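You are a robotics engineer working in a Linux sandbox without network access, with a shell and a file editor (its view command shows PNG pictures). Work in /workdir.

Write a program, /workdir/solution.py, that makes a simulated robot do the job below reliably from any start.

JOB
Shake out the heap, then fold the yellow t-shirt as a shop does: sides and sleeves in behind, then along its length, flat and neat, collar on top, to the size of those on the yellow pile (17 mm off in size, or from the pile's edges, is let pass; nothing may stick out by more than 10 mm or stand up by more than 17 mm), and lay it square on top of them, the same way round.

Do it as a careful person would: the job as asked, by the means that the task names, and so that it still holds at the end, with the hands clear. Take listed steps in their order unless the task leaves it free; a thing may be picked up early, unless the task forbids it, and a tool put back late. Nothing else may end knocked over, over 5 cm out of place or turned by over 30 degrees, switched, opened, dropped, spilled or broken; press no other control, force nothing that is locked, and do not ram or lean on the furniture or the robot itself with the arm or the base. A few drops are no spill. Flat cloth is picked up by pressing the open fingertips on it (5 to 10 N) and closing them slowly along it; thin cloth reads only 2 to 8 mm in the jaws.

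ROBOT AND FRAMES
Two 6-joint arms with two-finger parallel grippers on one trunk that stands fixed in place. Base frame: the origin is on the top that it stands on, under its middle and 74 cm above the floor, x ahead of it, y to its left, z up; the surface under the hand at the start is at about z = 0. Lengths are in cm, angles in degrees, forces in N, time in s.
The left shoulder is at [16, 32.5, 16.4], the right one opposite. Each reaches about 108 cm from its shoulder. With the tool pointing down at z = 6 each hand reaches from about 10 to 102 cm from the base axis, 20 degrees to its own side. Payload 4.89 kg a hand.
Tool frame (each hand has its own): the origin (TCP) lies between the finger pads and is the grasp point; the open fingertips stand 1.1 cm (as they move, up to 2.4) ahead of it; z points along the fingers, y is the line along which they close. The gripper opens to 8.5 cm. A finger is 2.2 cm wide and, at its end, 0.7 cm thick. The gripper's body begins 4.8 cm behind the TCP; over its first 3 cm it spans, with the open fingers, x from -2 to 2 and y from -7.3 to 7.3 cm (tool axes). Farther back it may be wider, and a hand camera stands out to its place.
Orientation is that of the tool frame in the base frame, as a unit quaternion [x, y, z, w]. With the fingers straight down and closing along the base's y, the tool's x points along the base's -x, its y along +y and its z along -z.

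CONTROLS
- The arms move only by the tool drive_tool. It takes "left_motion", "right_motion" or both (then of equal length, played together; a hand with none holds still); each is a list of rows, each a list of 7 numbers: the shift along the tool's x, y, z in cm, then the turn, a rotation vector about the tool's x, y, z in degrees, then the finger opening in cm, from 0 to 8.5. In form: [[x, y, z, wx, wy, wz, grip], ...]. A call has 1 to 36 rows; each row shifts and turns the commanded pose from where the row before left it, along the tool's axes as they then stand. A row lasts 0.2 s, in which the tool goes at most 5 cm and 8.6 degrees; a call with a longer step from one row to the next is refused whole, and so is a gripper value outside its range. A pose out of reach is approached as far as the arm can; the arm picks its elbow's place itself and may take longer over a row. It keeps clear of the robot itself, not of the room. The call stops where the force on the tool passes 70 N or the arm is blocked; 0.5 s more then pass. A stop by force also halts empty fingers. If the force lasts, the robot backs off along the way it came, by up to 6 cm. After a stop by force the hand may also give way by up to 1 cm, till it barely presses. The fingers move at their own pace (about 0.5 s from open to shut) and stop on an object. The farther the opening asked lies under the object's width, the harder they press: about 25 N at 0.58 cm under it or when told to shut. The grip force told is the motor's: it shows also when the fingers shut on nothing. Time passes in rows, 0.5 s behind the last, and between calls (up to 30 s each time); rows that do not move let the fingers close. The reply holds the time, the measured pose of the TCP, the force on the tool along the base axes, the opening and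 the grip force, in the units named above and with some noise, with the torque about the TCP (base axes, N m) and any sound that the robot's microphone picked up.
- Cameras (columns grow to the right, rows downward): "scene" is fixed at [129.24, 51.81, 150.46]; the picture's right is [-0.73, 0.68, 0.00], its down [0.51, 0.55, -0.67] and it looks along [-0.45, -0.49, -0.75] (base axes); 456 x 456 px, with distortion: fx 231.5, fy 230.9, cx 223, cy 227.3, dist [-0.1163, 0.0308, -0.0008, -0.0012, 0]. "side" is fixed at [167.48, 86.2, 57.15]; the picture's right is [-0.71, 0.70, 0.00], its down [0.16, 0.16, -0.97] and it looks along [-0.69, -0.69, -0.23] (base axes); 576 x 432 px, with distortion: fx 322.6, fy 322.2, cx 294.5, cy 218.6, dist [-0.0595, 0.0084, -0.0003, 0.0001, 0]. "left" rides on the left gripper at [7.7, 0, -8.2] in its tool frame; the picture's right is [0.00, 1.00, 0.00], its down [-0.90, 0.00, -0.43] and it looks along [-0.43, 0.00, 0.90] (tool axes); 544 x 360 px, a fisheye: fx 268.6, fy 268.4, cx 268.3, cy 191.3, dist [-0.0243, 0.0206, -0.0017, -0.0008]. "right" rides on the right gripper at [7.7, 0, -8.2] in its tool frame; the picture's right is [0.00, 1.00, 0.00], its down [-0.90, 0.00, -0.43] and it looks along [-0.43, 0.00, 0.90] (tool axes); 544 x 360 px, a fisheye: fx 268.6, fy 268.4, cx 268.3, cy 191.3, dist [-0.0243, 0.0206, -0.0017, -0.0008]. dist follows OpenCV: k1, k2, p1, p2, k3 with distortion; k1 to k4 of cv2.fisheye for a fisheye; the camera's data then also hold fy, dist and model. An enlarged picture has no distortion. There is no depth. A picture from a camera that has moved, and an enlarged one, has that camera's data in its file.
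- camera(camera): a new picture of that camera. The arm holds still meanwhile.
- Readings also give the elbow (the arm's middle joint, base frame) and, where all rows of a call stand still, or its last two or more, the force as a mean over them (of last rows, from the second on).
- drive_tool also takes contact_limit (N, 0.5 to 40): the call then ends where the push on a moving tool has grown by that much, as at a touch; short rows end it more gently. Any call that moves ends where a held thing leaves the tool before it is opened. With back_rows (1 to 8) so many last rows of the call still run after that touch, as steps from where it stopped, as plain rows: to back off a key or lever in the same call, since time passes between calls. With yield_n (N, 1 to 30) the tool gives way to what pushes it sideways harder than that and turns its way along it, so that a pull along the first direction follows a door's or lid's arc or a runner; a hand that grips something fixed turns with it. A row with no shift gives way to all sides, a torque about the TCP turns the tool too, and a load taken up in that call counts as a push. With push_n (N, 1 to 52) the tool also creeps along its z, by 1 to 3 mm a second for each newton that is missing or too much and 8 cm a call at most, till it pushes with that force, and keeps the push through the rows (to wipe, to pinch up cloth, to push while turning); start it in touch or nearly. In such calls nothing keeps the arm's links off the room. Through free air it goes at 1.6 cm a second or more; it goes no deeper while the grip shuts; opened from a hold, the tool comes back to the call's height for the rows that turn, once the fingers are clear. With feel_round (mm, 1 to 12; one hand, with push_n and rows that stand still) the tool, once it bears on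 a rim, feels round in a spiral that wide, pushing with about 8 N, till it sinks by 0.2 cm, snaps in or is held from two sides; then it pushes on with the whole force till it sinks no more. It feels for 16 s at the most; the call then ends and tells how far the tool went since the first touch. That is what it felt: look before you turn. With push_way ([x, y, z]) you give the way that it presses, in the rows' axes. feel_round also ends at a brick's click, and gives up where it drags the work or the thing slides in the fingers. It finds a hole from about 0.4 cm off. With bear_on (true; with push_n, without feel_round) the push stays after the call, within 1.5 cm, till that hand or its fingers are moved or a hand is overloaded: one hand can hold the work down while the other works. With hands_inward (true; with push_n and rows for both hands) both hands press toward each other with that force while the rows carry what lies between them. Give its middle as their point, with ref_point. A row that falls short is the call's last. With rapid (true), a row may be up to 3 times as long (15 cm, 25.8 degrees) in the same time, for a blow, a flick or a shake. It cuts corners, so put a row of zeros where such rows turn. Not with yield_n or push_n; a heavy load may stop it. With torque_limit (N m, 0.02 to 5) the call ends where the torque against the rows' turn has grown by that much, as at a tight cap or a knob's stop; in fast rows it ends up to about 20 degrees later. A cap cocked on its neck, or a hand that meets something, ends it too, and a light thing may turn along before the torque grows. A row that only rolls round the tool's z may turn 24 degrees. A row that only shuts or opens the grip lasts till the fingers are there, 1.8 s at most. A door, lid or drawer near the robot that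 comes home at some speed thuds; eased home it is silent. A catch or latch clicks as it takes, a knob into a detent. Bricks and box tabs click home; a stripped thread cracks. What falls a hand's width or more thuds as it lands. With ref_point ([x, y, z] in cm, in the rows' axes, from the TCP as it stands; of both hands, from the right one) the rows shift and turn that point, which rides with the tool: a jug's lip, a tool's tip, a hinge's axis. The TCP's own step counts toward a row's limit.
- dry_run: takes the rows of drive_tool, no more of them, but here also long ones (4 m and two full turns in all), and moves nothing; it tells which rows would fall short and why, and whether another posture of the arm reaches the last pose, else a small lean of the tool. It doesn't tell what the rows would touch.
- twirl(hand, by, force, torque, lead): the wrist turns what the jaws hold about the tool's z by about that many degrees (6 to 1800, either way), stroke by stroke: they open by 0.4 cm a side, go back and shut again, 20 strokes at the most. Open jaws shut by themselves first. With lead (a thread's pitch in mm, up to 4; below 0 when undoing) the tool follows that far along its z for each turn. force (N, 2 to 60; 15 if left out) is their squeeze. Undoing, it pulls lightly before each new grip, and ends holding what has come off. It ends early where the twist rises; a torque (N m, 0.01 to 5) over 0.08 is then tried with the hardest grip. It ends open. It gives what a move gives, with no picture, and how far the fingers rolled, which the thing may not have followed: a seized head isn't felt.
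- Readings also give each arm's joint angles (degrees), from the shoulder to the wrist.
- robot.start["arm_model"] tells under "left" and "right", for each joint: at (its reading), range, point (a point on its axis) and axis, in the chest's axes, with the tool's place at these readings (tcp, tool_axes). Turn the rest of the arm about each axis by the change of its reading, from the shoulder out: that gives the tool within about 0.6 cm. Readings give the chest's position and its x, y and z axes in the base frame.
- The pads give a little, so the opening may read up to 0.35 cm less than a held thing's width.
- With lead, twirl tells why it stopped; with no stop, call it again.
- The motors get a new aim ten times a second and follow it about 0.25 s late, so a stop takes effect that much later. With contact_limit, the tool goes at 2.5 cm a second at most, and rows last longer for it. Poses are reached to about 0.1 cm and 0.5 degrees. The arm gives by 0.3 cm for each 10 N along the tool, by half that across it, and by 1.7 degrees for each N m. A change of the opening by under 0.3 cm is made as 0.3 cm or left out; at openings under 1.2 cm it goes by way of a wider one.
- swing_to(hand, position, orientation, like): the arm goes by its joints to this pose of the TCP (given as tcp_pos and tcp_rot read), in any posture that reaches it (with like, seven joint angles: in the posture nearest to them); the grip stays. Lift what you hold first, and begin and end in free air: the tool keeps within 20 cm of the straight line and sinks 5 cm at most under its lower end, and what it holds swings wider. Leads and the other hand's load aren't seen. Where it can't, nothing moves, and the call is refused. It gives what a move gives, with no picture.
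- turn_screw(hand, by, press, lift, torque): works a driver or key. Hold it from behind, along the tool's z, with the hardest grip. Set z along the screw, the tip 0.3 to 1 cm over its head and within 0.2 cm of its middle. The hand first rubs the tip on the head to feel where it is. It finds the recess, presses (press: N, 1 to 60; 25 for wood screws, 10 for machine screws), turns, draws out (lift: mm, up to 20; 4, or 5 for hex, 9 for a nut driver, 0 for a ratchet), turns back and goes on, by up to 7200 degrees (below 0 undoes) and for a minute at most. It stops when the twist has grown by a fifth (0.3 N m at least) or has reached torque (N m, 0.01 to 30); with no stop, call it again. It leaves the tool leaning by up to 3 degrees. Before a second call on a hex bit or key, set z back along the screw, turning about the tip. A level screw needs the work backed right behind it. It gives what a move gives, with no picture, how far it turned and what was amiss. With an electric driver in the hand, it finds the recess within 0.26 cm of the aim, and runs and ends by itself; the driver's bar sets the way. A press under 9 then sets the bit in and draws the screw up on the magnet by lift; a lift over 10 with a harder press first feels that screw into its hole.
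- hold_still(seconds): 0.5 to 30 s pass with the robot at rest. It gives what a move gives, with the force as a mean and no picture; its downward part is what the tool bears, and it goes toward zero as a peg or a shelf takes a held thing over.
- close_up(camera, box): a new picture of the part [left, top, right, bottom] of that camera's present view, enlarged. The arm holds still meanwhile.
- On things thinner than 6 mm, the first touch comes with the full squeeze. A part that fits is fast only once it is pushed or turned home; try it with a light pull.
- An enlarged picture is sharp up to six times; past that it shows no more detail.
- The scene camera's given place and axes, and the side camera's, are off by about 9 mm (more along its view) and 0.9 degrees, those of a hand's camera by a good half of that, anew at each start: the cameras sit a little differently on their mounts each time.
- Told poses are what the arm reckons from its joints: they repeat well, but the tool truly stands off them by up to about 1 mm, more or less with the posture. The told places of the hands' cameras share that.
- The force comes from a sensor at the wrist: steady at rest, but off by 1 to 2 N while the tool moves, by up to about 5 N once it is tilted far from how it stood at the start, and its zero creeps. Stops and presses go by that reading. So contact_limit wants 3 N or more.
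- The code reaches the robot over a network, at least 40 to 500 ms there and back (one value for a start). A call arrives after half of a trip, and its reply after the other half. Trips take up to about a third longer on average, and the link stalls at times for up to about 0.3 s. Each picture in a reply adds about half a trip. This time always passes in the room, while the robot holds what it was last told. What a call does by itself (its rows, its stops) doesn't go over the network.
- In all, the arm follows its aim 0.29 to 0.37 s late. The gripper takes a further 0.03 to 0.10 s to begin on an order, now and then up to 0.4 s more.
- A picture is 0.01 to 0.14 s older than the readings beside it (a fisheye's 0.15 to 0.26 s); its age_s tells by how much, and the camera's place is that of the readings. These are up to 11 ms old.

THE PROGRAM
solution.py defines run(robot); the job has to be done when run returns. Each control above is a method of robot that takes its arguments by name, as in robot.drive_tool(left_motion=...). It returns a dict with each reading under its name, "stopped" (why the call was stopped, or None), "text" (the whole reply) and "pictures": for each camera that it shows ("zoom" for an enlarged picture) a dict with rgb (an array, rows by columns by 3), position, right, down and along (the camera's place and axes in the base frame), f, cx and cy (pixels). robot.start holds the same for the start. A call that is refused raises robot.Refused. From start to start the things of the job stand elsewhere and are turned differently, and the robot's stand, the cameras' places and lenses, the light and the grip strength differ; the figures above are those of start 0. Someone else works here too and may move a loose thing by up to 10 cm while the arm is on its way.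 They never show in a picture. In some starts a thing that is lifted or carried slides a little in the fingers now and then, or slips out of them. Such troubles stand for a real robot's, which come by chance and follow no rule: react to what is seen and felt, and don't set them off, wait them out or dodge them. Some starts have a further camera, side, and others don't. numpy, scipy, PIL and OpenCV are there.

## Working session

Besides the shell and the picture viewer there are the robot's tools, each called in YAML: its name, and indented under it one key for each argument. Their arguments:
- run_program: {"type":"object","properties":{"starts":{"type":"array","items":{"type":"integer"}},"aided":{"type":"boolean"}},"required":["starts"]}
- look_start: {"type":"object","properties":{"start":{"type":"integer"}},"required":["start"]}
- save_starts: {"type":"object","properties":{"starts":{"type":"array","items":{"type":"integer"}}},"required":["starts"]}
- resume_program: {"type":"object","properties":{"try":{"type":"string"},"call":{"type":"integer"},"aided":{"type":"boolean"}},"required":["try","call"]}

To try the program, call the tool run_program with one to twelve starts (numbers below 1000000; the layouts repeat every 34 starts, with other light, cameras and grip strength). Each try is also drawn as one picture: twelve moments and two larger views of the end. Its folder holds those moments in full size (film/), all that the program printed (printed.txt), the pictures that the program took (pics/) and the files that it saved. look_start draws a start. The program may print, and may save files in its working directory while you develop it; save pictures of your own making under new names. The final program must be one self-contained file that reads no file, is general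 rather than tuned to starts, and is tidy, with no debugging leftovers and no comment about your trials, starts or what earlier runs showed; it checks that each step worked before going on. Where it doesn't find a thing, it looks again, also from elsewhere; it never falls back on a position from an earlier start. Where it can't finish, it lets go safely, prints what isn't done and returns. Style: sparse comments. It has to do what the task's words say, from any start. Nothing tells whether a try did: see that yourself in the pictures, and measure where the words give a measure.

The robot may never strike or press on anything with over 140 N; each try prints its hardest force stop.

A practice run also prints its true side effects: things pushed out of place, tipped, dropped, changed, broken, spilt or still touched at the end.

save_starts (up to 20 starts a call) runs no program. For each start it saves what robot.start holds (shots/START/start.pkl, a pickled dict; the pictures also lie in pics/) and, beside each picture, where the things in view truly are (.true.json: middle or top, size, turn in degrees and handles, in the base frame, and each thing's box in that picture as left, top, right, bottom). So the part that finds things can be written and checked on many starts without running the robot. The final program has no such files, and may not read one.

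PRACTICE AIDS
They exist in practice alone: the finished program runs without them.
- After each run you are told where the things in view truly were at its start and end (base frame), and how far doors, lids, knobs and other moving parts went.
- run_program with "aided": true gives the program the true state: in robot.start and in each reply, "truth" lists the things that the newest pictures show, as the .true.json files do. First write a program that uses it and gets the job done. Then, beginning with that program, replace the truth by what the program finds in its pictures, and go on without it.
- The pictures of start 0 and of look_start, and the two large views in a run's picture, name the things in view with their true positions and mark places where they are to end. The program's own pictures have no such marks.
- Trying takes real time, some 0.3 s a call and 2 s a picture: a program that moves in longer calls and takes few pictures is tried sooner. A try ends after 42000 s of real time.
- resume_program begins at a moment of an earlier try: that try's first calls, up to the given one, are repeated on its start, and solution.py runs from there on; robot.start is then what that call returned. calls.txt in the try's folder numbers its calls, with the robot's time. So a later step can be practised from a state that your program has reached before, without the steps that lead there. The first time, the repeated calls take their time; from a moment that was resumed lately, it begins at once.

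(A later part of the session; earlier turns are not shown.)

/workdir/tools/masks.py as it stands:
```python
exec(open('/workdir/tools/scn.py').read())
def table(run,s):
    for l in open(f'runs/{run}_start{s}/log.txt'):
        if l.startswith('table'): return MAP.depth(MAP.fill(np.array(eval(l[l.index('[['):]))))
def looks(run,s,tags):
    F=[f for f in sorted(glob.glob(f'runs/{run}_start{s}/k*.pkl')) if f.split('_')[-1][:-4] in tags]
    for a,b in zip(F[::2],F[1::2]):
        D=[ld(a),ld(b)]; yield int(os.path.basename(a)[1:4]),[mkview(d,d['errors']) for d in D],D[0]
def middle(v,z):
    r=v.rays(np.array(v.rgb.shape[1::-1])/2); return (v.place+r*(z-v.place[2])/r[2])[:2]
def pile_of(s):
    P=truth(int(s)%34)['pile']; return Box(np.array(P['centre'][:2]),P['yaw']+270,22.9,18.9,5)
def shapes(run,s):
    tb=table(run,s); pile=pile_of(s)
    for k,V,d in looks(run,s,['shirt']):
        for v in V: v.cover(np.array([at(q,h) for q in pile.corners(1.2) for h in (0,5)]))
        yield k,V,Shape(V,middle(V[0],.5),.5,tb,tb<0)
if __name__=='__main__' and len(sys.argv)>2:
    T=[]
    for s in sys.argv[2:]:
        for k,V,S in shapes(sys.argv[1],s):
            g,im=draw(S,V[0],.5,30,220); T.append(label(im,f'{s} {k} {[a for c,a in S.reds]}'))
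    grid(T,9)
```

```bash
cd /workdir; for s in 12 15 20 28 32 4 7 8 11 19 25 14; do echo "=== $s"; grep -E "^(plan|AGAIN|TROUBLE|BUDGET|top |strip|box|tow|stack|SHORT|set down|clear pile|off the|hem fold|tugs|gap)" runs/017_start$s/log.txt | cut -c1-150; tail -1 runs/017_start$s/log.txt | cut -c1-100; done
```

```text
=== 12
plan line 0.3 (0, 0) lay [-53.   9.] -135 1 pinch [[[-6.3, 19.1, 2.5, -225.0, 10.6, -10.6, 0.0], [42.0, -42.0, 30.4, 0.0, 0.0, 0.0, 8.5]]]
plan tips 42.7 (0, 0) lay [-48.  39.] 120 -1 pinch [[[-17.3, 33.0, 2.4, -143.1, -8.0, -6.0, 0.0], [-52.5, 6.6, 2.4, 36.9, -8.0, -6.0, 0.0]]]
gap 50.9
plan tips 52.0 (0, 60) lay [-51.  37.] 120 -1 pinch [[[-65.0, 30.6, 2.4, -15.6, 0.0, 0.0, 0.0], [-29.0, 19.8, 2.4, 224.4, -25.0, -24.5, 0.0]]]
gap 43.5
plan tips 46.9 (30, 0) lay [-46.  42.] 120 -1 pinch [[[-29.4, 52.7, 2.5, -78.0, 4.1, -19.6, 0.0], [-43.7, 9.3, 2.4, 72.0, -3.1, -9.5, 0.0]]]
gap 51.3
BUDGET
BUDGET
=== 15
plan line 0.3 (0, 0) lay [-53.   9.] -135 1 pinch [[[-6.5, 19.4, 2.5, -225.0, 10.6, -10.6, 0.0], [42.0, -42.0, 30.4, 0.0, 0.0, 0.0, 8.5]]]
plan tips 42.4 (330, 0) lay [-48.  39.] 120 -1 pinch [[[-15.4, 35.4, 2.5, 186.3, -14.9, -1.7, 0.0], [-52.3, 8.2, 2.4, 36.3, -8.1, -5.9, 0.0]]]
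gap 51.1
plan tips 51.7 (0, 330) lay [-51.  37.] 120 -1 pinch [[[-25.2, 23.2, 2.4, -188.4, 9.9, -1.5, 0.0], [-66.8, 28.9, 2.4, 321.6, 27.4, -21.7, 0.0]]]
gap 48.0
plan hem 60.2 (0, 0) lay [-13.  10.] -30 1 pinch [[[-27.3, 19.1, 2.4, -154.2, 9.0, 4.4, 0.0], [-53.0, 6.7, 2.5, 25.8, -13.5, -6.5, 0.0]]]
gap 30.3
tugs {(): 200.0, (7, -7): np.float64(10.503093091942986), (-7, 7): np.float64(inf), (4.5, -4.5): np.float64(inf), (-4.5, 4.5): np.float64(-38.02176546
strip [-46.5  28.2] [333.   43.2  17.8   0.7] [17.  17.3 17.4 17.6 17.8 18.  18.1 18.  18.1 18.1 18.1 18.1 18.1 18.
hem fold 12.5 [[[-5.7, 15.6, 2.4, -117.0, -2.3, -4.5, 0.0], [-13.0, 1.2, 1.8, 243.0, -27.2, -53.5, 0.0]]] [[-38.6, 32.8, 4.5, -117.0, -11.1, 11.3, 0.0
box [-46.4  28.1] [332.8  43.1  18.    0.7 332.8]
hem fold 11.9 [[[-5.7, 15.3, 2.4, -117.2, 0.0, 0.0, 0.0], [-13.2, 0.8, 1.8, 242.8, -27.4, -53.4, 0.0]]] [[-38.6, 32.5, 4.5, -117.2, -11.1, 11.3, 0.0],
box [-46.   27.8] [332.8  42.7  18.    0.7 332.8]
hem fold 11.4 [[[-5.7, 15.2, 2.4, -117.2, 0.0, 0.0, 0.0], [-13.1, 0.7, 1.8, 242.8, -27.5, -53.3, 0.0]]] [[-37.9, 32.0, 4.5, -117.2, -11.0, 11.3, 0.0],
box [-46.   27.9] [332.8  23.2  18.6   0.7 331.6]
tow 12.0 [ 5.4 19.3] 361.5 [[[-26.9, 18.0, 2.8, 242.8, 11.7, 5.2, 0.0], [42.0, -42.1, 30.4, 0.0, 2.1, -3.7, 8.5]]] [[26.0, 19.6, 4.1, 271.5, 19.9, 5.5
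box [-46.3  27.7] [332.8  22.6  18.4   0.8 329.2]
tow 12.1 [ 5.2 19.4] 361.5 [[[-27.7, 18.1, 2.8, 242.8, 11.7, 5.2, 0.0], [42.0, -42.1, 30.4, 0.0, 2.1, -3.7, 8.5]]] [[25.2, 19.7, 4.1, 271.5, 19.9, 5.5
box [-47.   28.3] [332.8  22.9  18.2   0.8 329.4]
tow 10.4 [10.5 18. ] 359.0 [[[-28.1, 18.6, 2.8, 242.8, 11.7, 5.2, 0.0], [42.0, -42.1, 30.4, 0.0, 2.1, -3.7, 8.5]]] [[30.8, 17.6, 4.1, 269.0, 20.2, 9.6
box [10.1 17.7] [357.5  23.3  18.4   0.7 357.5]
stack [10.1 17.7] [357.5  23.3  18.4] 3.1 [[[32.0, 24.3, 2.8, -92.5, 8.4, 9.6, 0.0], [31.4, 9.3, 2.8, 87.5, 7.8, -5.3, 0.0]]] [[16.8, -13.0, 9.4, -51.
top covered 0.92 peak 2.60 jut 1.24 print [-2.2  -0.81] [([27.1, -15.0], np.float64(33.4))]
top covered 0.92 peak 2.60 jut 1.24 print [-2.2  -0.81] [([27.1, -15.0], np.float64(33.4))]
=== 20
plan line 0.5 (330, 0) lay [-53.   9.] -135 1 pinch [[[-13.8, 25.9, 2.5, 105.0, 3.9, -14.5, 0.0], [42.0, -42.0, 30.4, 0.0, 0.0, 0.0, 8.5]]]
plan tips 38.3 (0, 0) lay [-48.  39.] 120 -1 pinch [[[-20.1, 32.6, 2.4, -145.1, -4.1, -2.9, 0.0], [-53.7, 9.2, 2.4, 34.9, -8.2, -5.7, 0.0]]]
gap 50.8
plan tips 49.7 (270, 60) lay [-46.  42.] 120 -1 pinch [[[-71.0, 30.6, 2.4, 257.2, -2.2, -9.7, 0.0], [-28.6, 20.2, 2.4, 227.2, -23.8, -25.7, 0.0]]]
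gap 49.0
plan hem 79.5 (0, 0) lay [-18.  10.] -30 1 pinch [[[-16.5, 28.7, 2.4, -150.6, -4.4, -2.5, 0.0], [-41.4, 14.6, 2.5, 29.4, -13.1, -7.4, 0.0]]]
gap 30.3
tugs {(): 200.0, (7, -7): np.float64(-42.881329979508806), (4.5, -4.5): np.float64(-37.70183598921717), (-4.5, 4.5): np.float64(inf)}
strip [-51.5  28.9] [329.8  43.4  17.3   0.4] [16.6 16.9 17.2 17.2 17.3 17.2 17.2 17.4 17.4 17.4 17.4 17.4 17.5 17.5
hem fold 5.4 [[[-11.4, 13.6, 2.4, -120.2, 2.5, 4.3, 0.0], [-18.6, 1.2, 2.5, 59.8, -12.6, -21.6, 0.0]]] [[-43.7, 32.4, 4.6, -120.2, -6.1, 9.4, 0.0], [-
box [-51.2  28.4] [3.298e+02 2.260e+01 1.780e+01 3.000e-01 3.305e+02]
tow 19.8 [ 5.5 21.2] 364.7 [[[-33.1, 17.9, 2.8, 239.8, 11.9, 4.6, 0.0], [42.0, -42.2, 30.4, 0.0, 1.9, -4.0, 8.5]]] [[25.5, 22.7, 4.1, 274.7, 19.5, 6.6
box [ 5.3 21.1] [3.653e+02 2.220e+01 1.750e+01 3.000e-01 3.653e+02]
stack [ 5.3 21.1] [365.3  22.2  17.5] 10.9 [[[25.1, 30.0, 2.8, -84.7, 8.9, -9.2, 0.0], [26.4, 15.9, 2.8, 95.3, 9.3, -14.2, 0.0]]] [[7.1, -8.0, 9.2, -4
top covered 1.00 peak 3.43 jut 0.87 print [-0.95 -0.42] [([16.0, -10.2], np.float64(31.6))]
top covered 1.00 peak 3.43 jut 0.87 print [-0.95 -0.42] [([16.0, -10.2], np.float64(31.6))]
=== 28
plan tips 45.0 (300, 0) lay [ 9. -1.] -135 -1 pinch [[[8.4, 18.5, 2.5, 240.9, -7.3, -13.1, 0.0], [19.4, 0.2, 2.4, 120.9, 5.1, -8.6, 0.0]]]
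gap 50.0
plan hem 132.4 (180, 0) lay [32. -7.] -60 1 pinch [[[20.5, 27.7, 2.5, 131.8, 13.3, -14.9, 0.0], [38.9, 7.1, 2.4, 131.8, 6.7, -7.5, 0.0]]]
gap 31.0
plan hem 117.0 (180, 180) lay [32. -7.] -60 -1 pinch [[[19.3, -14.4, 2.5, 212.3, 12.7, 8.0, 0.0], [43.0, 0.6, 2.5, 392.3, 21.1, 13.4, 0.0]]]
gap 30.4
tugs {(): 200.0}
strip [13.8 28.5] [298.7  42.3  18.8   0.7] [17.7 18.1 18.3 18.4 18.3 18.3 18.5 18.4 18.7 18.8 19.  19.2 19.2 19.2
hem fold 6.9 [[[26.9, -11.4, 2.4, 28.7, -4.4, -2.4, 0.0], [40.9, -3.7, 2.4, 388.7, 26.3, 14.4, 0.0]]] [[8.8, 19.2, 4.3, 28.7, -33.1, -12.4, 0.0], [23.
box [14.4 28.3] [298.7  22.5  19.5   0.4 297.8]
stack [14.4 28.3] [298.7  22.5  19.5] 13.3 [[[31.7, 14.0, 2.8, -151.3, 21.4, 2.6, 0.0], [17.3, 6.2, 2.8, 28.7, 12.6, -2.2, 0.0]]] [[-3.0, -13.2, 8.6, 
top covered 1.00 peak 3.81 jut 2.21 print [-1.54 -0.95] [([2.2, -20.3], np.float64(30.2))]
AGAIN the shirt does not lie neatly on the pile
BUDGET
BUDGET
=== 32
plan tips 75.6 (300, 0) lay [14. -2.] -120 -1 pinch [[[8.3, 18.4, 2.5, 241.3, -7.2, -13.2, 0.0], [19.6, 0.1, 2.4, 121.3, 5.2, -8.5, 0.0]]]
gap 49.3
plan hem 234.6 (180, 0) lay [30. -1.] -75 1 pinch [[[16.5, 28.1, 2.5, 147.3, 16.8, -10.8, 0.0], [40.3, 12.9, 2.4, 147.3, 8.4, -5.4, 0.0]]]
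gap 31.4
plan hem 216.5 (0, 180) lay [30. -1.] -75 -1 pinch [[[16.8, -8.3, 2.4, 20.0, 0.0, 0.0, 0.0], [42.6, 1.1, 2.4, 380.0, 9.4, 3.4, 0.0]]]
AGAIN the shirt slipped out of a hand
set down [ True False] [[1.7, 40.3, 46.3, 15.0, -51.0, -10.4, 0.0], [32.0, 46.2, 46.3, 15.2, 7.1, -52.8, 0.0]] [34. 12.] -15
clear pile 0.0
plan tips 88.2 (30, 0) lay [14. -2.] -120 -1 pinch [[[-4.2, 22.5, 2.5, 12.3, -24.4, -5.3, 0.0], [33.8, 10.6, 2.4, 162.3, 9.5, -3.0, 0.0]]]
gap 44.5
plan tips 97.8 (330, 0) lay [14. -2.] -120 -1 pinch [[[-9.0, 11.6, 2.5, 338.5, -18.6, 7.3, 0.0], [34.2, 17.9, 2.4, 188.5, 9.9, 1.5, 0.0]]]
gap 47.3
BUDGET
BUDGET
=== 4
plan tips 31.1 (240, 150) lay [32. 22.] 90 -1 pinch [[[15.0, 27.7, 2.5, 136.0, 18.0, -17.4, 0.0], [9.5, 7.2, 2.4, 226.0, 3.5, 3.6, 0.0]]]
gap 50.3
plan hem 31.4 (0, 0) lay [59. 17.] 30 1 pinch [[[17.2, -5.0, 2.5, -1.6, 15.0, -0.4, 0.0], [45.5, -5.8, 2.4, 178.4, 10.0, -0.3, 0.0]]]
gap 31.2
plan hem 31.8 (0, 0) lay [59. 17.] 30 1 pinch [[[53.6, 29.5, 2.4, -58.3, -2.6, 4.3, 0.0], [68.4, 5.5, 2.4, 121.7, 5.2, -8.5, 0.0]]]
gap 29.3
tugs {(): 200.0, (-4.5, 4.5): np.float64(-43.733707573192284)}
strip [26.3 -4.1] [35.3 43.3 18.2  0.7] [17.6 18.  18.2 18.4 18.3 18.1 18.  18.2 18.5 18.4 18.3 18.2 18.2 18.1
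hem fold 0.6 [[[56.5, 26.4, 2.4, -54.7, -5.8, 8.2, 0.0], [65.0, 14.3, 2.4, 125.3, 5.8, -8.2, 0.0]]] [[25.7, 4.5, 4.3, -54.7, -30.3, -9.2, 0.0], [34.2,
box [26.6 -3.4] [35.3 22.8 18.3  0.5 34.6]
stack [26.6 -3.4] [35.3 22.8 18.3] 14.9 [[[39.6, 14.9, 2.8, -54.7, 0.7, 12.8, 0.0], [48.2, 2.7, 2.8, 305.3, 15.2, -7.6, 0.0]]] [[37.8, 27.0, 8.5, 61.2
top covered 1.00 peak 3.94 jut 3.48 print [-1.41  0.42] [([37.8, 38.9], np.float64(33.6))]
AGAIN the shirt does not lie neatly on the pile
BUDGET
BUDGET
=== 7
plan tips 22.8 (180, 240) lay [11.  3.] 165 -1 pinch [[[9.2, 27.4, 2.4, 90.0, -0.0, -30.0, 0.0], [10.3, 6.8, 2.2, 330.0, 39.0, -22.5, 0.0]]]
AGAIN the shirt slipped out of a hand
set down [ True False] [[63.5, 16.4, 47.3, 74.7, 2.4, 9.9, 0.0], [50.1, -33.1, 47.5, -105.2, -2.9, -10.0, 0.0]] [ 29. -16.] -135
clear pile 0.0
plan tips 7.6 (0, 0) lay [13.  1.] 150 -1 pinch [[[61.0, 12.0, 2.4, -133.2, 6.8, 7.3, 0.0], [32.8, -18.0, 2.4, 46.8, -6.8, -7.3, 0.0]]]
gap 50.1
plan tips 11.3 (0, 300) lay [19.  6.] 165 -1 pinch [[[43.5, -4.1, 2.4, -160.2, 9.4, 3.4, 0.0], [2.2, -18.8, 2.5, 319.8, -11.5, 9.7, 0.0]]]
gap 49.3
plan hem 40.4 (180, 0) lay [ 15. -27.] -120 1 pinch [[[49.3, 10.7, 2.4, 65.4, 4.2, 9.1, 0.0], [37.5, -15.1, 2.4, 65.4, -4.2, -9.1, 0.0]]]
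gap 30.2
plan tips 14.1 (300, 90) lay [13. -6.] -150 -1 pinch [[[14.6, 0.6, 2.4, 221.6, 7.5, 6.6, 0.0], [23.6, -41.1, 2.5, 191.6, 24.5, 5.0, 0.0]]]
gap 50.7
BUDGET
BUDGET
=== 8
plan tips 38.2 (180, 90) lay [41. 19.] 75 1 pinch [[[9.2, 7.6, 2.4, 255.4, 1.3, 4.8, 0.0], [15.5, 28.1, 2.3, 345.4, 38.7, -10.1, 0.0]]]
gap 46.2
plan tips 20.3 (180, 0) lay [11.  3.] 165 -1 pinch [[[19.4, 25.5, 2.4, 123.3, 5.5, -8.4, 0.0], [44.6, -12.9, 2.4, 123.3, 5.5, -8.4, 0.0]]]
gap 51.0
plan tips 24.4 (180, 0) lay [14.  1.] 135 -1 pinch [[[15.2, 26.5, 2.5, 118.2, 11.8, -22.0, 0.0], [36.6, -13.4, 2.4, 118.2, 4.7, -8.8, 0.0]]]
gap 49.6
plan hem 43.5 (180, 0) lay [ 23. -22.] -120 1 pinch [[[44.0, -6.6, 2.4, 44.1, 7.2, 7.0, 0.0], [24.0, -26.0, 2.4, 44.1, 7.2, 7.0, 0.0]]]
gap 29.8
tugs {(): 200.0, (-7, 7): np.float64(-64.50615897741824), (4.5, -4.5): np.float64(-42.58989784231021), (-4.5, 4.5): np.float64(-40.91615251067057)}
strip [41.  11.1] [243.   42.9  17.8   0.4] [15.8 16.2 16.5 16.8 17.  17.2 17.2 17.3 17.4 17.5 17.9 18.1 18.  18.
hem fold 21.6 [[[28.6, -29.5, 2.5, -27.0, 13.4, -6.8, 0.0], [14.6, -22.4, 2.2, -27.0, -40.1, 20.4, 0.0]]] [[45.6, 3.9, 4.2, -27.0, 29.3, 24.4, 0.0], [
box [40.9 10.8] [2.430e+02 2.280e+01 1.860e+01 2.000e-01 2.436e+02]
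stack [40.9 10.8] [243.   22.8  18.6] 1.1 [[[24.5, -4.5, 2.8, -27.0, -12.5, -2.6, 0.0], [38.1, -11.4, 2.8, 153.0, 5.3, -11.7, 0.0]]] [[50.1, 36.9, 9.2
top covered 1.00 peak 3.34 jut 0.79 print [-1.3  -0.51] [([42.6, 31.6], np.float64(37.1))]
top covered 1.00 peak 3.34 jut 0.79 print [-1.3  -0.51] [([42.6, 31.6], np.float64(37.1))]
=== 11
plan tips 13.9 (180, 0) lay [ 35. -24.] -90 1 pinch [[[39.9, -20.0, 2.5, -58.7, 10.4, -17.1, 0.0], [28.4, -1.1, 2.5, -58.7, -13.0, 21.4, 0.0]]]
gap 45.4
plan hem 9.7 (0, 0) lay [57. -2.] 0 1 pinch [[[21.6, 2.3, 2.4, -1.6, 0.0, 0.0, 0.0], [50.0, 1.5, 2.4, 178.4, 10.0, -0.3, 0.0]]]
gap 30.7
tugs {(): 200.0, (-7, 7): np.float64(-66.2057623210283), (4.5, -4.5): np.float64(-8.57877487013105), (-4.5, 4.5): np.float64(-41.396993628581434)}
strip [15.6 -3.2] [3.617e+02 4.350e+01 1.820e+01 3.000e-01] [17.2 17.6 17.8 18.  18.2 18.2 18.  18.  18.  18.  18.2 18.4 18.6 18.8
hem fold 2.1 [[[57.8, 5.4, 2.4, -88.3, -0.1, 5.0, 0.0], [58.2, -9.4, 2.4, 91.7, 0.3, -10.0, 0.0]]] [[19.6, 4.5, 4.3, -88.3, -30.3, 9.1, 0.0], [20.2, -
box [16.6 -3.1] [3.617e+02 2.230e+01 1.880e+01 2.000e-01 3.610e+02]
stack [16.6 -3.1] [361.7  22.3  18.8] 18.6 [[[36.9, 5.2, 2.8, -88.3, 7.7, 10.2, 0.0], [37.4, -10.2, 2.8, 91.7, 8.3, -9.8, 0.0]]] [[26.6, -42.3, 8.9, -
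top covered 0.99 peak 3.32 jut 1.57 print [-1.26 -1.54] [([30.9, -49.6], np.float64(28.1))]
top covered 0.99 peak 3.32 jut 1.57 print [-1.26 -1.54] [([30.9, -49.6], np.float64(28.1))]
=== 19
plan tips 6.9 (180, 0) lay [19. 34.] 120 -1 pinch [[[39.3, -1.9, 2.4, 120.9, -5.1, 8.6, 0.0], [50.3, -20.3, 2.4, 120.9, 5.1, -8.6, 0.0]]]
gap 49.9
AGAIN the arms were stopped on their way
set down [False  True] [[44.0, 39.6, 8.7, 29.9, -3.9, 26.7, 0.0], [3.5, 13.0, 10.8, 29.7, -5.6, 5.6, 0.0]] [ 51. -21.] -45
clear pile 0.0
plan tips 5.3 (0, 0) lay [ 46. -12.] -60 1 pinch [[[29.4, 18.8, 2.4, -62.5, -2.3, 4.4, 0.0], [49.8, -20.4, 2.4, 117.5, 4.6, -8.9, 0.0]]]
gap 47.4
plan hem 7.9 (0, 0) lay [57. -7.] -30 1 pinch [[[19.3, 2.7, 2.4, 34.6, 4.1, 2.8, 0.0], [42.5, 18.7, 2.4, 214.6, 0.0, 0.0, 0.0]]]
gap 31.5
tugs {(): 200.0, (7, -7): np.float64(-69.21300400458973), (-7, 7): np.float64(-68.6659677644116), (4.5, -4.5): np.float64(-44.08564247741801), (-4.5, 
strip [23.3 15.1] [3.262e+02 4.290e+01 1.750e+01 3.000e-01] [17.  17.1 17.7 17.4 17.4 17.3 17.2 17.4 17.4 17.5 17.5 17.5 17.5 17.6
hem fold 2.7 [[[62.0, -2.3, 2.4, -123.8, 5.6, 8.3, 0.0], [54.1, -14.0, 2.4, 56.2, -5.6, -8.3, 0.0]]] [[31.4, 18.1, 4.6, -123.8, -2.8, 13.9, 0.0], [23.
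box [24.  14.3] [3.262e+02 2.190e+01 1.760e+01 3.000e-01 3.263e+02]
stack [24.  14.3] [326.2  21.9  17.6] 4.3 [[[44.8, 9.0, 2.8, -123.8, 12.2, 3.9, 0.0], [36.9, -2.8, 2.8, 56.2, 1.1, -12.8, 0.0]]] [[43.0, -36.2, 9.1, -
top covered 1.00 peak 3.51 jut 0.62 print [-2.65 -0.04] [([45.9, -47.2], np.float64(34.0))]
top covered 1.00 peak 3.51 jut 0.62 print [-2.65 -0.04] [([45.9, -47.2], np.float64(34.0))]
=== 25
plan tips 13.9 (180, 30) lay [ 35. -24.] -90 1 pinch [[[40.0, -20.3, 2.5, -59.1, 10.3, -17.2, 0.0], [28.5, -1.5, 2.5, -29.1, -21.8, 12.2, 0.0]]]
gap 45.3
plan hem 11.1 (0, 0) lay [57. -2.] 0 1 pinch [[[21.2, 2.3, 2.4, -0.8, 0.0, 0.0, 0.0], [49.6, 1.9, 2.4, 179.2, 10.0, -0.1, 0.0]]]
gap 30.8
tugs {(): 200.0, (-7, 7): np.float64(-66.07101573917663), (4.5, -4.5): np.float64(5.005984540798508), (-4.5, 4.5): np.float64(-41.218228985355005)}
strip [17.1 -4.7] [367.1  43.4  18.2   0.4] [17.5 17.8 18.2 18.2 18.  18.  18.2 18.1 18.2 18.2 18.4 18.4 18.4 18.4
hem fold 3.1 [[[58.1, 7.9, 2.4, -82.9, 0.0, 0.0, 0.0], [59.9, -6.8, 2.4, 97.1, 1.2, -9.9, 0.0]]] [[20.3, 3.8, 4.3, -82.9, -26.7, 11.8, 0.0], [22.1, -1
box [17.4 -4.3] [3.671e+02 2.240e+01 1.890e+01 2.000e-01 3.676e+02]
stack [17.4 -4.3] [367.1  22.4  18.9] 29.2 [[[37.0, 6.0, 2.8, 97.1, 6.1, 15.9, 0.0], [38.9, -9.5, 2.8, 97.1, 9.8, -13.9, 0.0]]] [[22.4, -44.2, 8.6, 10
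top covered 1.00 peak 3.55 jut 1.41 print [-1.53 -0.62] [([28.7, -50.2], np.float64(40.1))]
top covered 1.00 peak 3.55 jut 1.41 print [-1.53 -0.62] [([28.7, -50.2], np.float64(40.1))]
=== 14
plan tips 13.9 (180, 0) lay [ 35. -24.] -90 1 pinch [[[40.5, -20.4, 2.5, -58.9, 10.3, -17.1, 0.0], [29.2, -1.6, 2.5, -58.9, -12.9, 21.4, 0.0]]]
gap 45.4
plan hem 9.8 (180, 0) lay [57. -2.] 0 1 pinch [[[47.8, 3.5, 2.4, 2.0, 10.0, 0.4, 0.0], [19.4, 2.5, 2.4, 2.0, 5.0, 0.2, 0.0]]]
gap 31.1
plan hem 11.5 (180, 0) lay [57. -2.] 0 1 pinch [[[58.9, 12.9, 2.4, 84.5, -0.5, -5.0, 0.0], [56.3, -14.3, 2.4, 84.5, -1.0, -10.0, 0.0]]]
gap 30.7
tugs {(): 200.0, (7, -7): np.float64(inf), (-7, 7): np.float64(-66.53728655686285), (4.5, -4.5): np.float64(-20.286435844818513), (-4.5, 4.5): np.floa
strip [18.5 -4.3] [368.5  43.5  18.4   0.6] [17.9 17.8 18.4 18.6 18.4 18.4 18.2 18.2 18.3 18.3 18.2 18.4 18.5 18.6
hem fold 2.8 [[[59.4, 9.4, 2.4, -81.5, 0.7, -4.9, 0.0], [61.6, -5.5, 2.4, 98.5, 1.5, -9.9, 0.0]]] [[21.2, 4.5, 4.1, -81.5, -31.9, 10.4, 0.0], [23.8, -
box [19.5 -4.5] [3.685e+02 2.250e+01 1.840e+01 3.000e-01 3.671e+02]
stack [19.5 -4.5] [368.5  22.5  18.4] 21.6 [[[39.0, 6.0, 2.8, -81.5, 6.4, 11.1, 0.0], [41.2, -8.8, 2.8, 98.5, 9.4, -8.7, 0.0]]] [[26.7, -46.1, 8.8, -6
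top covered 1.00 peak 3.50 jut 1.27 print [-1.01 -1.21] [([33.0, -51.2], np.float64(37.2))]
top covered 1.00 peak 3.50 jut 1.27 print [-1.01 -1.21] [([33.0, -51.2], np.float64(37.2))]
```

```bash
cd /workdir; for s in 12 15 20 28 32 4 7 8 11 19 25 14; do echo "$s $(grep -o 'real=[0-9]*' runs/017_start$s/log.txt | tail -1) $(stat -c %y runs/017_start$s/film.png | cut -c12-19) $(stat -c %y runs/017_start$s/log.txt | cut -c12-19)"; done; grep -E "real=" runs/017_start11/log.txt | sed -E 's/^(\s*[0-9]* *[a-z]+).*(real=[0-9]+).*/\1 \2/' | tr '\n' ';' | cut -c1-3000; cat /tmp/top3.py
```

```text
12 real=5616 00:00:00 03:03:53
15 real=9870 00:00:00 04:16:08
20 real=8326 00:00:00 03:49:01
28 real=6347 00:00:00 03:17:40
32 real=7063 00:00:00 03:28:01
4 real=6868 00:00:00 03:24:49
7 real=6823 00:00:00 03:25:32
8 real=7095 00:00:00 03:28:31
11 real=6401 00:00:00 03:18:21
19 real=6716 00:00:00 03:22:12
25 real=5937 00:00:00 03:10:47
14 real=6258 00:00:00 03:16:07
    1 survey real=19;    2 survey real=23;    3 survey real=40;    4 survey real=45;    5 survey real=65;    6 survey real=69;    7 survey real=87;    8 survey real=92;    9 pile real=141;    10 pile real=157;    11 shirt real=541;    12 shirt real=555;press real=660;press real=678;pinched real=717;moved real=1012;stretched real=1390;moved real=1458;shaken real=1560;moved real=1749;released real=1810;    13 shirt real=1827;    14 shirt real=1843;press real=1904;pinched real=1959;moved real=2094;stretched real=2167;moved real=2405;released real=2482;    15 shirt real=2499;    16 shirt real=2513;press real=2603;pinched real=2685;moved real=2769;released real=2818;    17 shirt real=2837;    18 shirt real=2856;press real=2916;press real=2949;pinched real=3021;moved real=3094;released real=3170;    19 shirt real=3191;    20 shirt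 real=3206;press real=3272;press real=3314;pinched real=3446;moved real=3663;released real=3730;    21 shirt real=3749;    22 shirt real=3766;press real=3817;pinched real=3884;moved real=4122;released real=4236;    23 shirt real=4253;    24 shirt real=4270;press real=4324;pinched real=4378;moved real=4694;released real=4798;    25 hemfold real=4801;    26 shirt real=4819;    27 shirt real=4835;    28 pile real=4857;    29 pile real=4874;press real=4956;press real=5056;press real=5145;pinched real=5389;moved real=5919;moved real=6232;released real=6365;    30 final real=6384;    31 final real=6396;    32 end real=6401;
import sys; ARGS=sys.argv[1:]; sys.argv=sys.argv[:1]
exec(open('/workdir/tools/masks.py').read())
log=lambda *a:None
run=ARGS[0]; T=[]
for s in ARGS[1:]:
    tb=table(run,s); P=pile_of(s); pile=None
    for k,V,d in looks(run,s,['pile']):
        if dist(middle(V[0],5),P.centre)<12:
            c=pile.centre if pile else P.centre; pile=as_pile(V,c,tb) or pile
    for k,V,d in list(looks(run,s,['final']))[:1]:
        t=[t for t in d['truth'] if t['name']=='yellow t-shirt'][0]
        class GG(Grid):
            def points(self,z=0.0):
                uv=Grid.points(self)[...,:2]; return np.dstack([pile.xy(uv),z+0*uv[...,0]])
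        gg=GG((11.4,0),16,0.1); H=relief(V,gg,np.arange(2,16,.25))
        print(s,k,{a:t[a] for a in t if a not in('box','name')}); print('   pile',pile.centre.round(2),round(pile.angle,1),'true',P.centre,P.angle, 'corners uv',P.uv(np.array(t['own_corners'])[:,:2]).round(1).tolist(), P.uv(t['neck'][:2]).round(1))
        im=cv2.remap(V[0].rgb,V[0].pixels(gg.points(7)).astype('f4'),None,1)
        hm=cv2.applyColorMap(np.clip((H-4.5)*255/5,0,255).astype('u1'),cv2.COLORMAP_JET)[...,::-1].copy()
        for I in (im,hm): cv2.polylines(I,[gg.cells(pile.uv(P.corners())).round().astype('i4')],True,(0,0,255) if I is im else (255,255,255))
        T+=[label(im,f"{s} top {t['top_z']}"),hm]
grid(T,6)
```

```bash
cd /workdir; export OMP_NUM_THREADS=1; python /tmp/top3.py 017 15 20 28 4 8 11 19 25 14 2>&1 | cut -c1-330
```

```text
15 44 {'centre': [26.3, -14.3, 6.3], 'corners': [[29.1, 0.0, 5.1], [13.8, -14.0, 6.9], [24.5, -27.1, 7.0], [40.9, -12.9, 5.7]], 'top_z': 8.6, 'own_corners': [[29.3, -4.3, 5.5], [34.1, -13.4, 5.7], [27.9, -11.6, 5.7], [31.6, -15.7, 7.3]], 'lies_open': 0.29, 'neck': [35.6, -5.8, 5.1]}
   pile [ 28.07 -13.4 ] 218.7 true [ 28.2 -13.3] 218.0 corners uv [[5.0, -6.4], [6.9, 3.7], [10.6, -1.5], [10.2, 4.0]] [ 1.  -1.4]
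20 36 {'centre': [15.6, -8.2, 6.3], 'corners': [[29.7, -5.6, 5.3], [16.6, 6.1, 5.4], [4.1, -9.6, 7.8], [16.1, -20.6, 6.8]], 'top_z': 8.7, 'own_corners': [[17.2, 0.8, 5.6], [24.4, -4.8, 5.4], [14.1, -3.2, 6.7], [23.0, -8.5, 7.4]], 'lies_open': 0.27, 'neck': [24.5, 0.4, 5.1]}
   pile [17.22 -7.37] 226.0 true [17.5 -7.4] 225.0 corners uv [[5.9, -6.0], [4.7, 3.0], [10.9, -5.4], [8.3, 4.7]] [ 1.  -0.6]
28 32 {'centre': [3.1, -19.7, 6.4], 'corners': [[14.6, -28.6, 6.1], [13.6, -10.2, 5.2], [-7.2, -11.2, 7.2], [-5.3, -29.1, 6.8]], 'top_z': 8.7, 'own_corners': [[9.4, -9.5, 4.1], [12.4, -28.1, 5.7], [6.2, -26.4, 6.7], [3.4, -14.7, 6.7]], 'lies_open': 0.3, 'neck': [14.8, -18.1, 5.1]}
   pile [  4.45 -19.75] 181.2 true [  4.5 -20. ] 180 corners uv [[6.6, -10.5], [3.5, 8.1], [9.8, 6.4], [12.5, -5.3]] [ 1.1 -1.9]
4 34 {'centre': [36.1, 38.9, 6.1], 'corners': [[33.1, 54.0, 5.2], [21.9, 36.6, 6.1], [40.3, 26.4, 7.9], [48.1, 40.4, 7.3]], 'top_z': 8.6, 'own_corners': [[25.8, 37.1, 5.4], [32.9, 50.4, 5.3], [30.1, 43.9, 5.9], [36.1, 44.3, 6.5]], 'lies_open': 0.3, 'neck': [25.0, 43.9, 5.1]}
   pile [34.74 38.42] 331.1 true [34.4 38.4] 330.0 corners uv [[4.7, -5.4], [4.2, 9.6], [5.0, 2.6], [10.0, 6.0]] [0.6 0.1]
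8 40 {'centre': [41.6, 30.6, 6.3], 'corners': [[31.4, 40.7, 5.7], [28.7, 24.9, 5.5], [49.4, 20.4, 6.9], [52.3, 37.8, 6.5]], 'top_z': 8.4, 'own_corners': [[33.3, 25.5, 5.5], [33.1, 38.0, 6.0], [37.1, 26.3, 7.2], [39.4, 32.3, 6.9]], 'lies_open': 0.28, 'neck': [29.6, 31.8, 5.1]}
   pile [40.17 31.11] 349.9 true [39.8 30.9] 349.0 corners uv [[6.1, -6.5], [3.5, 5.7], [9.7, -5.0], [10.8, 1.3]] [ 1.3 -1.1]
11 30 {'centre': [32.0, -49.3, 6.3], 'corners': [[44.5, -55.2, 5.7], [41.4, -38.4, 5.4], [22.3, -41.7, 6.7], [24.1, -59.2, 7.2]], 'top_z': 8.7, 'own_corners': [[40.4, -43.6, 5.5], [40.2, -54.4, 6.6], [33.8, -45.9, 6.6], [35.4, -52.0, 6.2]], 'lies_open': 0.28, 'neck': [43.3, -46.3, 5.1]}
   pile [ 33.61 -49.38] 185.6 true [ 34.  -49.7] 185.0 corners uv [[4.5, -5.5], [5.7, 5.2], [11.3, -3.8], [10.3, 2.4]] [ 1.9 -2.6]
19 13 {'centre': [35.0, -1.7, 1.3], 'corners': [[51.9, -22.5, 0.5], [29.5, 20.6, 0.2], [20.4, -1.1, 1.1], [50.3, -22.3, 1.0]], 'top_z': 5.3, 'own_corners': [[28.8, 2.0, 4.7], [30.0, 1.0, 0.1], [28.8, 19.3, 0.3], [49.7, -22.0, 0.7]], 'lies_open': 0.4, 'neck': [34.7, -2.6, 3.7]}
   pile [ 47.27 -46.29] 153.4 true [ 47.6 -46.6] 153.0 corners uv [[50.3, -34.8], [48.7, -34.4], [58.1, -50.2], [20.7, -22.9]] [ 42.9 -33.3]
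25 30 {'centre': [28.7, -49.4, 6.4], 'corners': [[43.0, -52.6, 5.4], [35.6, -36.5, 5.3], [17.4, -45.1, 6.9], [22.3, -60.8, 6.4]], 'top_z': 8.4, 'own_corners': [[34.4, -41.0, 5.9], [36.3, -50.2, 5.4], [28.6, -45.9, 6.2], [34.3, -51.9, 7.7]], 'lies_open': 0.29, 'neck': [40.3, -45.1, 5.1]}
   pile [ 30.49 -48.84] 199.1 true [ 30.7 -48.8] 198.0 corners uv [[5.5, -6.3], [6.6, 3.1], [12.6, -3.4], [9.0, 4.1]] [ 1.2 -0.6]
14 32 {'centre': [33.3, -50.7, 6.4], 'corners': [[47.4, -52.0, 5.6], [38.9, -37.5, 5.6], [21.8, -46.8, 7.4], [29.1, -62.5, 7.4]], 'top_z': 8.6, 'own_corners': [[38.7, -42.0, 5.5], [42.0, -50.9, 5.8], [35.0, -51.4, 6.8], [38.8, -53.2, 7.3]], 'lies_open': 0.27, 'neck': [43.3, -44.1, 5.1]}
   pile [ 35.26 -50.01] 204.7 true [ 35.7 -50.1] 204.0 corners uv [[5.4, -6.2], [6.0, 3.3], [12.6, 0.9], [9.9, 4.1]] [ 2.1 -2.4]
```

View /workdir/view/g.png

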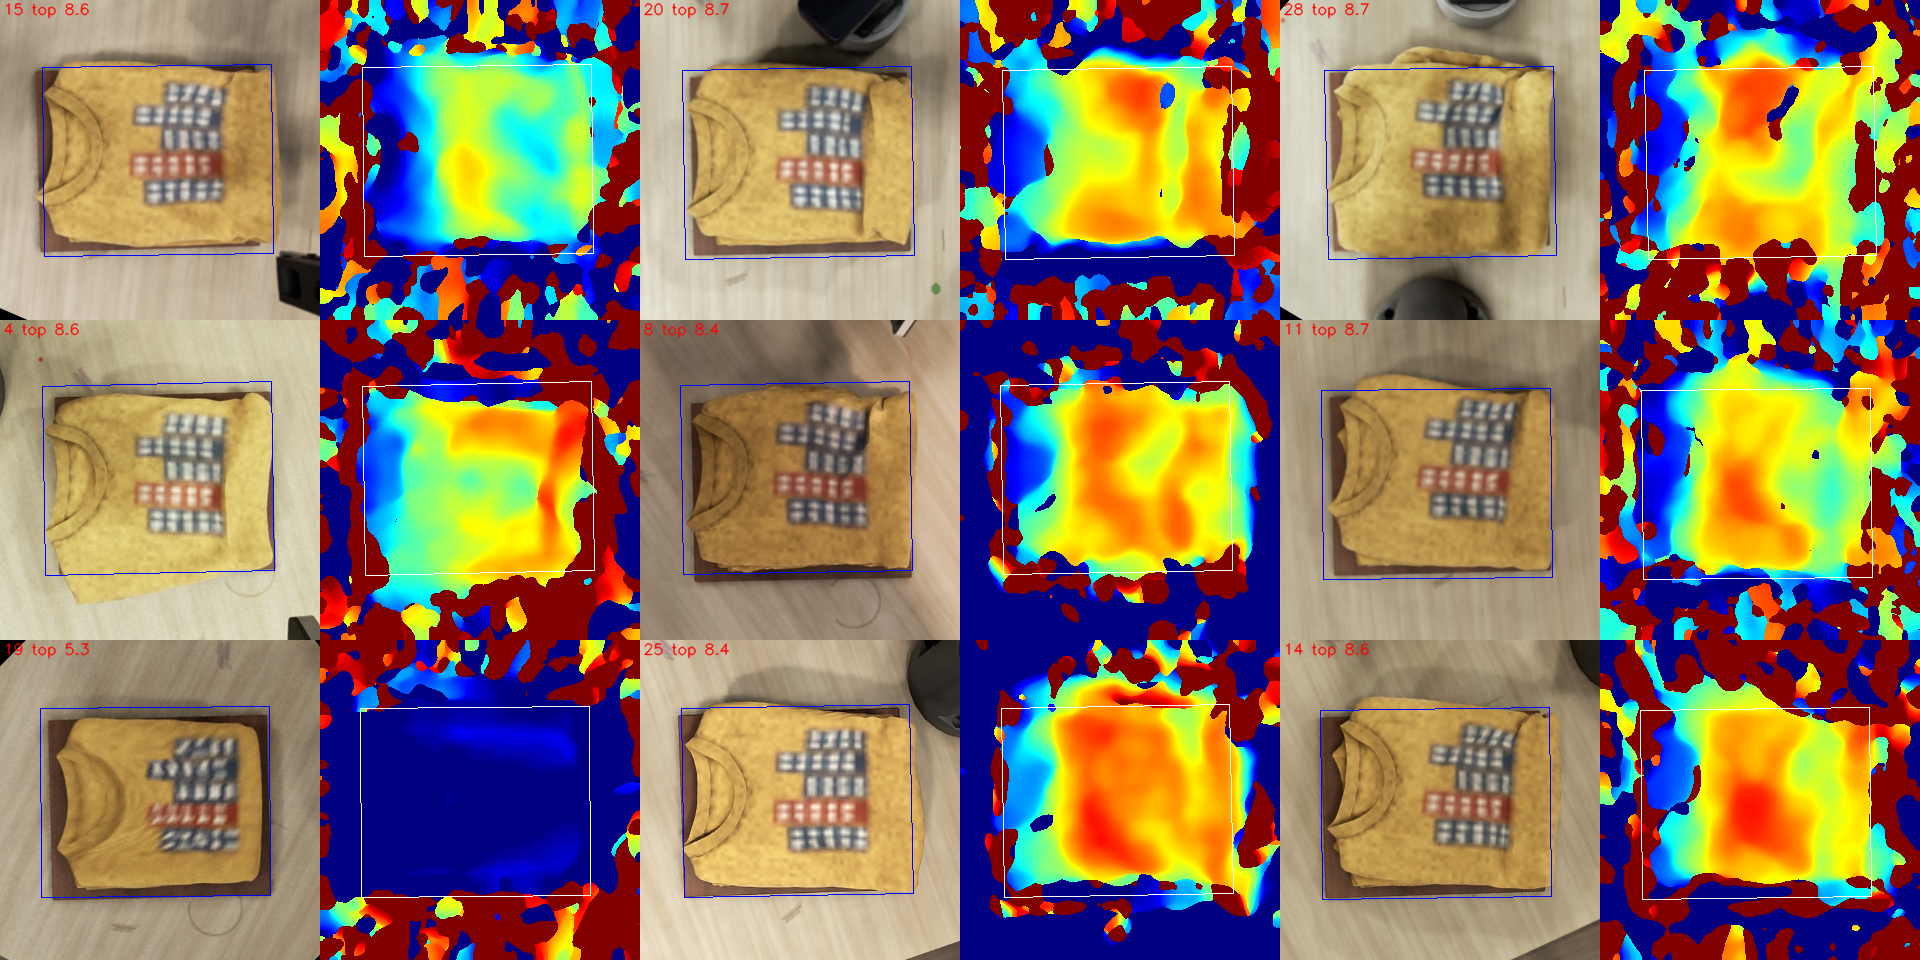

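```bash
cd /workdir; cat /tmp/tugs.py; cat tools/masks.py; ls runs/017_start4 | tr '\n' ' '; sed -n '/^strip/,$p' runs/017_start4/log.txt | cut -c1-260
```

```text
import sys; ARGS=sys.argv[1:]; sys.argv=sys.argv[:1]
exec(open('/workdir/tools/masks.py').read())
run=ARGS[0]; T=[]; C=0.2
for s in ARGS[1:]:
    t=open(f'runs/{run}_start{s}/log.txt').read(); L={k:V for k,V,d in looks(run,s,['shirt'])}
    m=re.search(r'\nside 1 frame \[ *([-\d.]+) +([-\d.]+) *\] ([-\d.]+)',t); F=Frame((float(m[1]),float(m[2])),float(m[3]))
    k0=int(re.findall(r'\n +(\d+) shirt',t[:m.start()])[-2]); ks=sorted(L); i=ks.index(k0)
    for k in ks[i-2:i+4]:
        V=L[k]; uv=np.stack(np.meshgrid(np.arange(-5,49,C),np.arange(-31,31,C),indexing='ij'),-1)
        T.append(label(cv2.remap(V[0].rgb,V[0].pixels(np.dstack([F.xy(uv),0.8+0*uv[...,0]])).astype('f4'),None,1),f'{s} k{k}'))
grid(T,6)
exec(open('/workdir/tools/scn.py').read())
def table(run,s):
    for l in open(f'runs/{run}_start{s}/log.txt'):
        if l.startswith('table'): return MAP.depth(MAP.fill(np.array(eval(l[l.index('[['):]))))
def looks(run,s,tags):
    F=[f for f in sorted(glob.glob(f'runs/{run}_start{s}/k*.pkl')) if f.split('_')[-1][:-4] in tags]
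    for a,b in zip(F[::2],F[1::2]):
        D=[ld(a),ld(b)]; yield int(os.path.basename(a)[1:4]),[mkview(d,d['errors']) for d in D],D[0]
def middle(v,z):
    r=v.rays(np.array(v.rgb.shape[1::-1])/2); return (v.place+r*(z-v.place[2])/r[2])[:2]
def pile_of(s):
    P=truth(int(s)%34)['pile']; return Box(np.array(P['centre'][:2]),P['yaw']+270,22.9,18.9,5)
def shapes(run,s):
    tb=table(run,s); pile=pile_of(s)
    for k,V,d in looks(run,s,['shirt']):
        for v in V: v.cover(np.array([at(q,h) for q in pile.corners(1.2) for h in (0,5)]))
        yield k,V,Shape(V,middle(V[0],.5),.5,tb,tb<0)
if __name__=='__main__' and len(sys.argv)>2:
    T=[]
    for s in sys.argv[2:]:
        for k,V,S in shapes(sys.argv[1],s):
            g,im=draw(S,V[0],.5,30,220); T.append(label(im,f'{s} {k} {[a for c,a in S.reds]}'))
    grid(T,9)
calls.txt film film.png k001_survey.pkl k002_survey.pkl k003_survey.pkl k004_survey.pkl k005_survey.pkl k006_survey.pkl k007_survey.pkl k008_survey.pkl k009_pile.pkl k010_pile.pkl k011_shirt.pkl k012_shirt.pkl k013_shirt.pkl k014_shirt.pkl k015_shirt.pkl k016_shirt.pkl k017_shirt.pkl k018_shirt.pkl k019_shirt.pkl k020_shirt.pkl k021_shirt.pkl k022_shirt.pkl k023_shirt.pkl k024_shirt.pkl k025_shirt.pkl k026_shirt.pkl k027_shirt.pkl k028_shirt.pkl k029_side-hemfold.pkl k030_shirt.pkl k031_shirt.pkl k032_pile.pkl k033_pile.pkl k034_final.pkl k035_final.pkl k036_side-end.pkl k037_pilebox.pkl log.txt pics printed.txt solution.py strip [26.3 -4.1] [35.3 43.3 18.2  0.7] [17.6 18.  18.2 18.4 18.3 18.1 18.  18.2 18.5 18.4 18.3 18.2 18.2 18.1
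 18.2 18.  18.  18.  17.9 17.7]
hem fold 0.6 [[[56.5, 26.4, 2.4, -54.7, -5.8, 8.2, 0.0], [65.0, 14.3, 2.4, 125.3, 5.8, -8.2, 0.0]]] [[25.7, 4.5, 4.3, -54.7, -30.3, -9.2, 0.0], [34.2, -7.5, 4.3, 125.3, -18.7, -25.5, 0.0]]
press [6.5 5.2] t=363.5 real=5164 l:[56.51, 26.3, 2.75] F[-0.2, 0.0, 6.5] w2.83 r:[65.09, 14.29, 2.77] F[-1.1, -0.6, 5.8] w2.81 
pinched t=365.4 real=5268 l:[56.5, 26.29, 2.79] F[-2.1, -1.9, 7.3] w0.29 r:[65.14, 14.31, 2.84] F[-0.2, 0.1, 6.6] w0.43 
moved t=370.1 real=5605 l:[25.65, 4.54, 4.0] F[-0.9, -0.7, 0.2] w0.24 r:[34.06, -7.48, 4.19] F[-0.9, 1.6, 0.9] w0.24 
released t=372.7 real=5797 l:[21.75, 1.67, 9.27] F[-1.1, -0.5, -1.2] w1.63 r:[30.56, -10.15, 9.47] F[-1.5, 1.2, 0.3] w1.56 
    29 hemfold [[26.8, 0.7, 1.6], [32.4, -4.6, 1.7], [34.4, 3.9, 1.1], [38.7, -2.2, 1.2]] [27.1, -2.7, 0.2] 0.27 4.2 real=5801
    30 shirt [[26.8, 0.7, 1.6], [32.4, -4.6, 1.7], [34.4, 3.9, 1.1], [38.7, -2.2, 1.2]] [27.1, -2.7, 0.2] 0.27 4.2 real=5822
    31 shirt [[26.8, 0.7, 1.6], [32.4, -4.6, 1.7], [34.4, 3.9, 1.1], [38.7, -2.2, 1.2]] [27.1, -2.7, 0.2] 0.27 4.2 real=5844
shape [36.2  3.3] area 401 cut 0.0 red []
box [26.6 -3.4] [35.3 22.8 18.3  0.5 34.6]
    32 pile [[26.8, 0.7, 1.6], [32.4, -4.6, 1.7], [34.4, 3.9, 1.1], [38.7, -2.2, 1.2]] [27.1, -2.7, 0.2] 0.27 4.2 real=5865
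    33 pile [[26.8, 0.7, 1.6], [32.4, -4.6, 1.7], [34.4, 3.9, 1.1], [38.7, -2.2, 1.2]] [27.1, -2.7, 0.2] 0.27 4.2 real=5893
as_pile 3.987547298427671 0.09316442394629121 0.9198454221047179 (18.630020141601562, 22.52470588684082) [([38.8, 37.8], np.float64(28.1))] 0.0
pile [34.71 38.43] [331.24  23.01  18.88   4.59   3.54]
stack [26.6 -3.4] [35.3 22.8 18.3] 14.9 [[[39.6, 14.9, 2.8, -54.7, 0.7, 12.8, 0.0], [48.2, 2.7, 2.8, 305.3, 15.2, -7.6, 0.0]]] [[37.8, 27.0, 8.5, 61.2, -14.9, -37.5, 0.0], [45.5, 39.5, 8.3, 421.2, 14.7, -25.2, 0.0]]
press [ 1.  -0.2] t=407.9 real=6015 l:[39.56, 14.87, 2.83] F[-0.9, 0.1, 1.0] w4.99 r:[48.18, 2.69, 2.89] F[-0.8, -0.2, -0.1] w5.16 
press [1.7 2.7] t=409.2 real=6065 l:[39.65, 14.78, 2.6] F[-1.0, 0.5, 1.7] w4.99 r:[48.19, 2.69, 2.67] F[-1.8, -0.4, 2.8] w5.16 
press [5.4 4.8] t=410.4 real=6116 l:[39.66, 14.79, 2.58] F[-0.6, -0.8, 5.4] w5.04 r:[48.21, 2.71, 2.65] F[-1.9, -0.5, 4.9] w5.21 
pinched t=412.9 real=6265 l:[38.05, 13.7, 2.98] F[-0.6, 1.7, 10.9] w0.79 r:[46.55, 1.54, 3.04] F[0.4, 1.4, 7.1] w0.72 
moved t=420.7 real=6569 l:[15.59, 38.78, 27.29] F[2.0, 0.5, -3.0] w0.65 r:[23.67, 51.27, 26.58] F[-4.1, -2.2, -0.6] w0.67 
moved t=426.8 real=6749 l:[37.95, 27.03, 8.48] F[-0.3, 0.3, 0.1] w0.67 r:[45.81, 39.43, 8.52] F[-4.4, 0.3, 3.2] w0.72 
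released t=430.2 real=6819 l:[40.22, 25.52, 14.61] F[0.1, -1.7, -2.0] w6.43 r:[48.13, 38.17, 14.41] F[-1.4, 0.5, -1.3] w6.36 
    34 final [[25.8, 37.1, 5.4], [32.9, 50.4, 5.3], [30.1, 43.9, 5.9], [36.1, 44.3, 6.5]] [25.0, 43.9, 5.1] 0.3 8.6 real=6844
    35 final [[25.8, 37.1, 5.4], [32.9, 50.4, 5.3], [30.1, 43.9, 5.9], [36.1, 44.3, 6.5]] [25.0, 43.9, 5.1] 0.3 8.6 real=6861
    36 end [[25.8, 37.1, 5.4], [32.9, 50.4, 5.3], [30.1, 43.9, 5.9], [36.1, 44.3, 6.5]] [25.0, 43.9, 5.1] 0.3 8.6 real=6868
top covered 1.00 peak 3.94 jut 3.48 print [-1.41  0.42] [([37.8, 38.9], np.float64(33.6))]
AGAIN the shirt does not lie neatly on the pile
BUDGET
```

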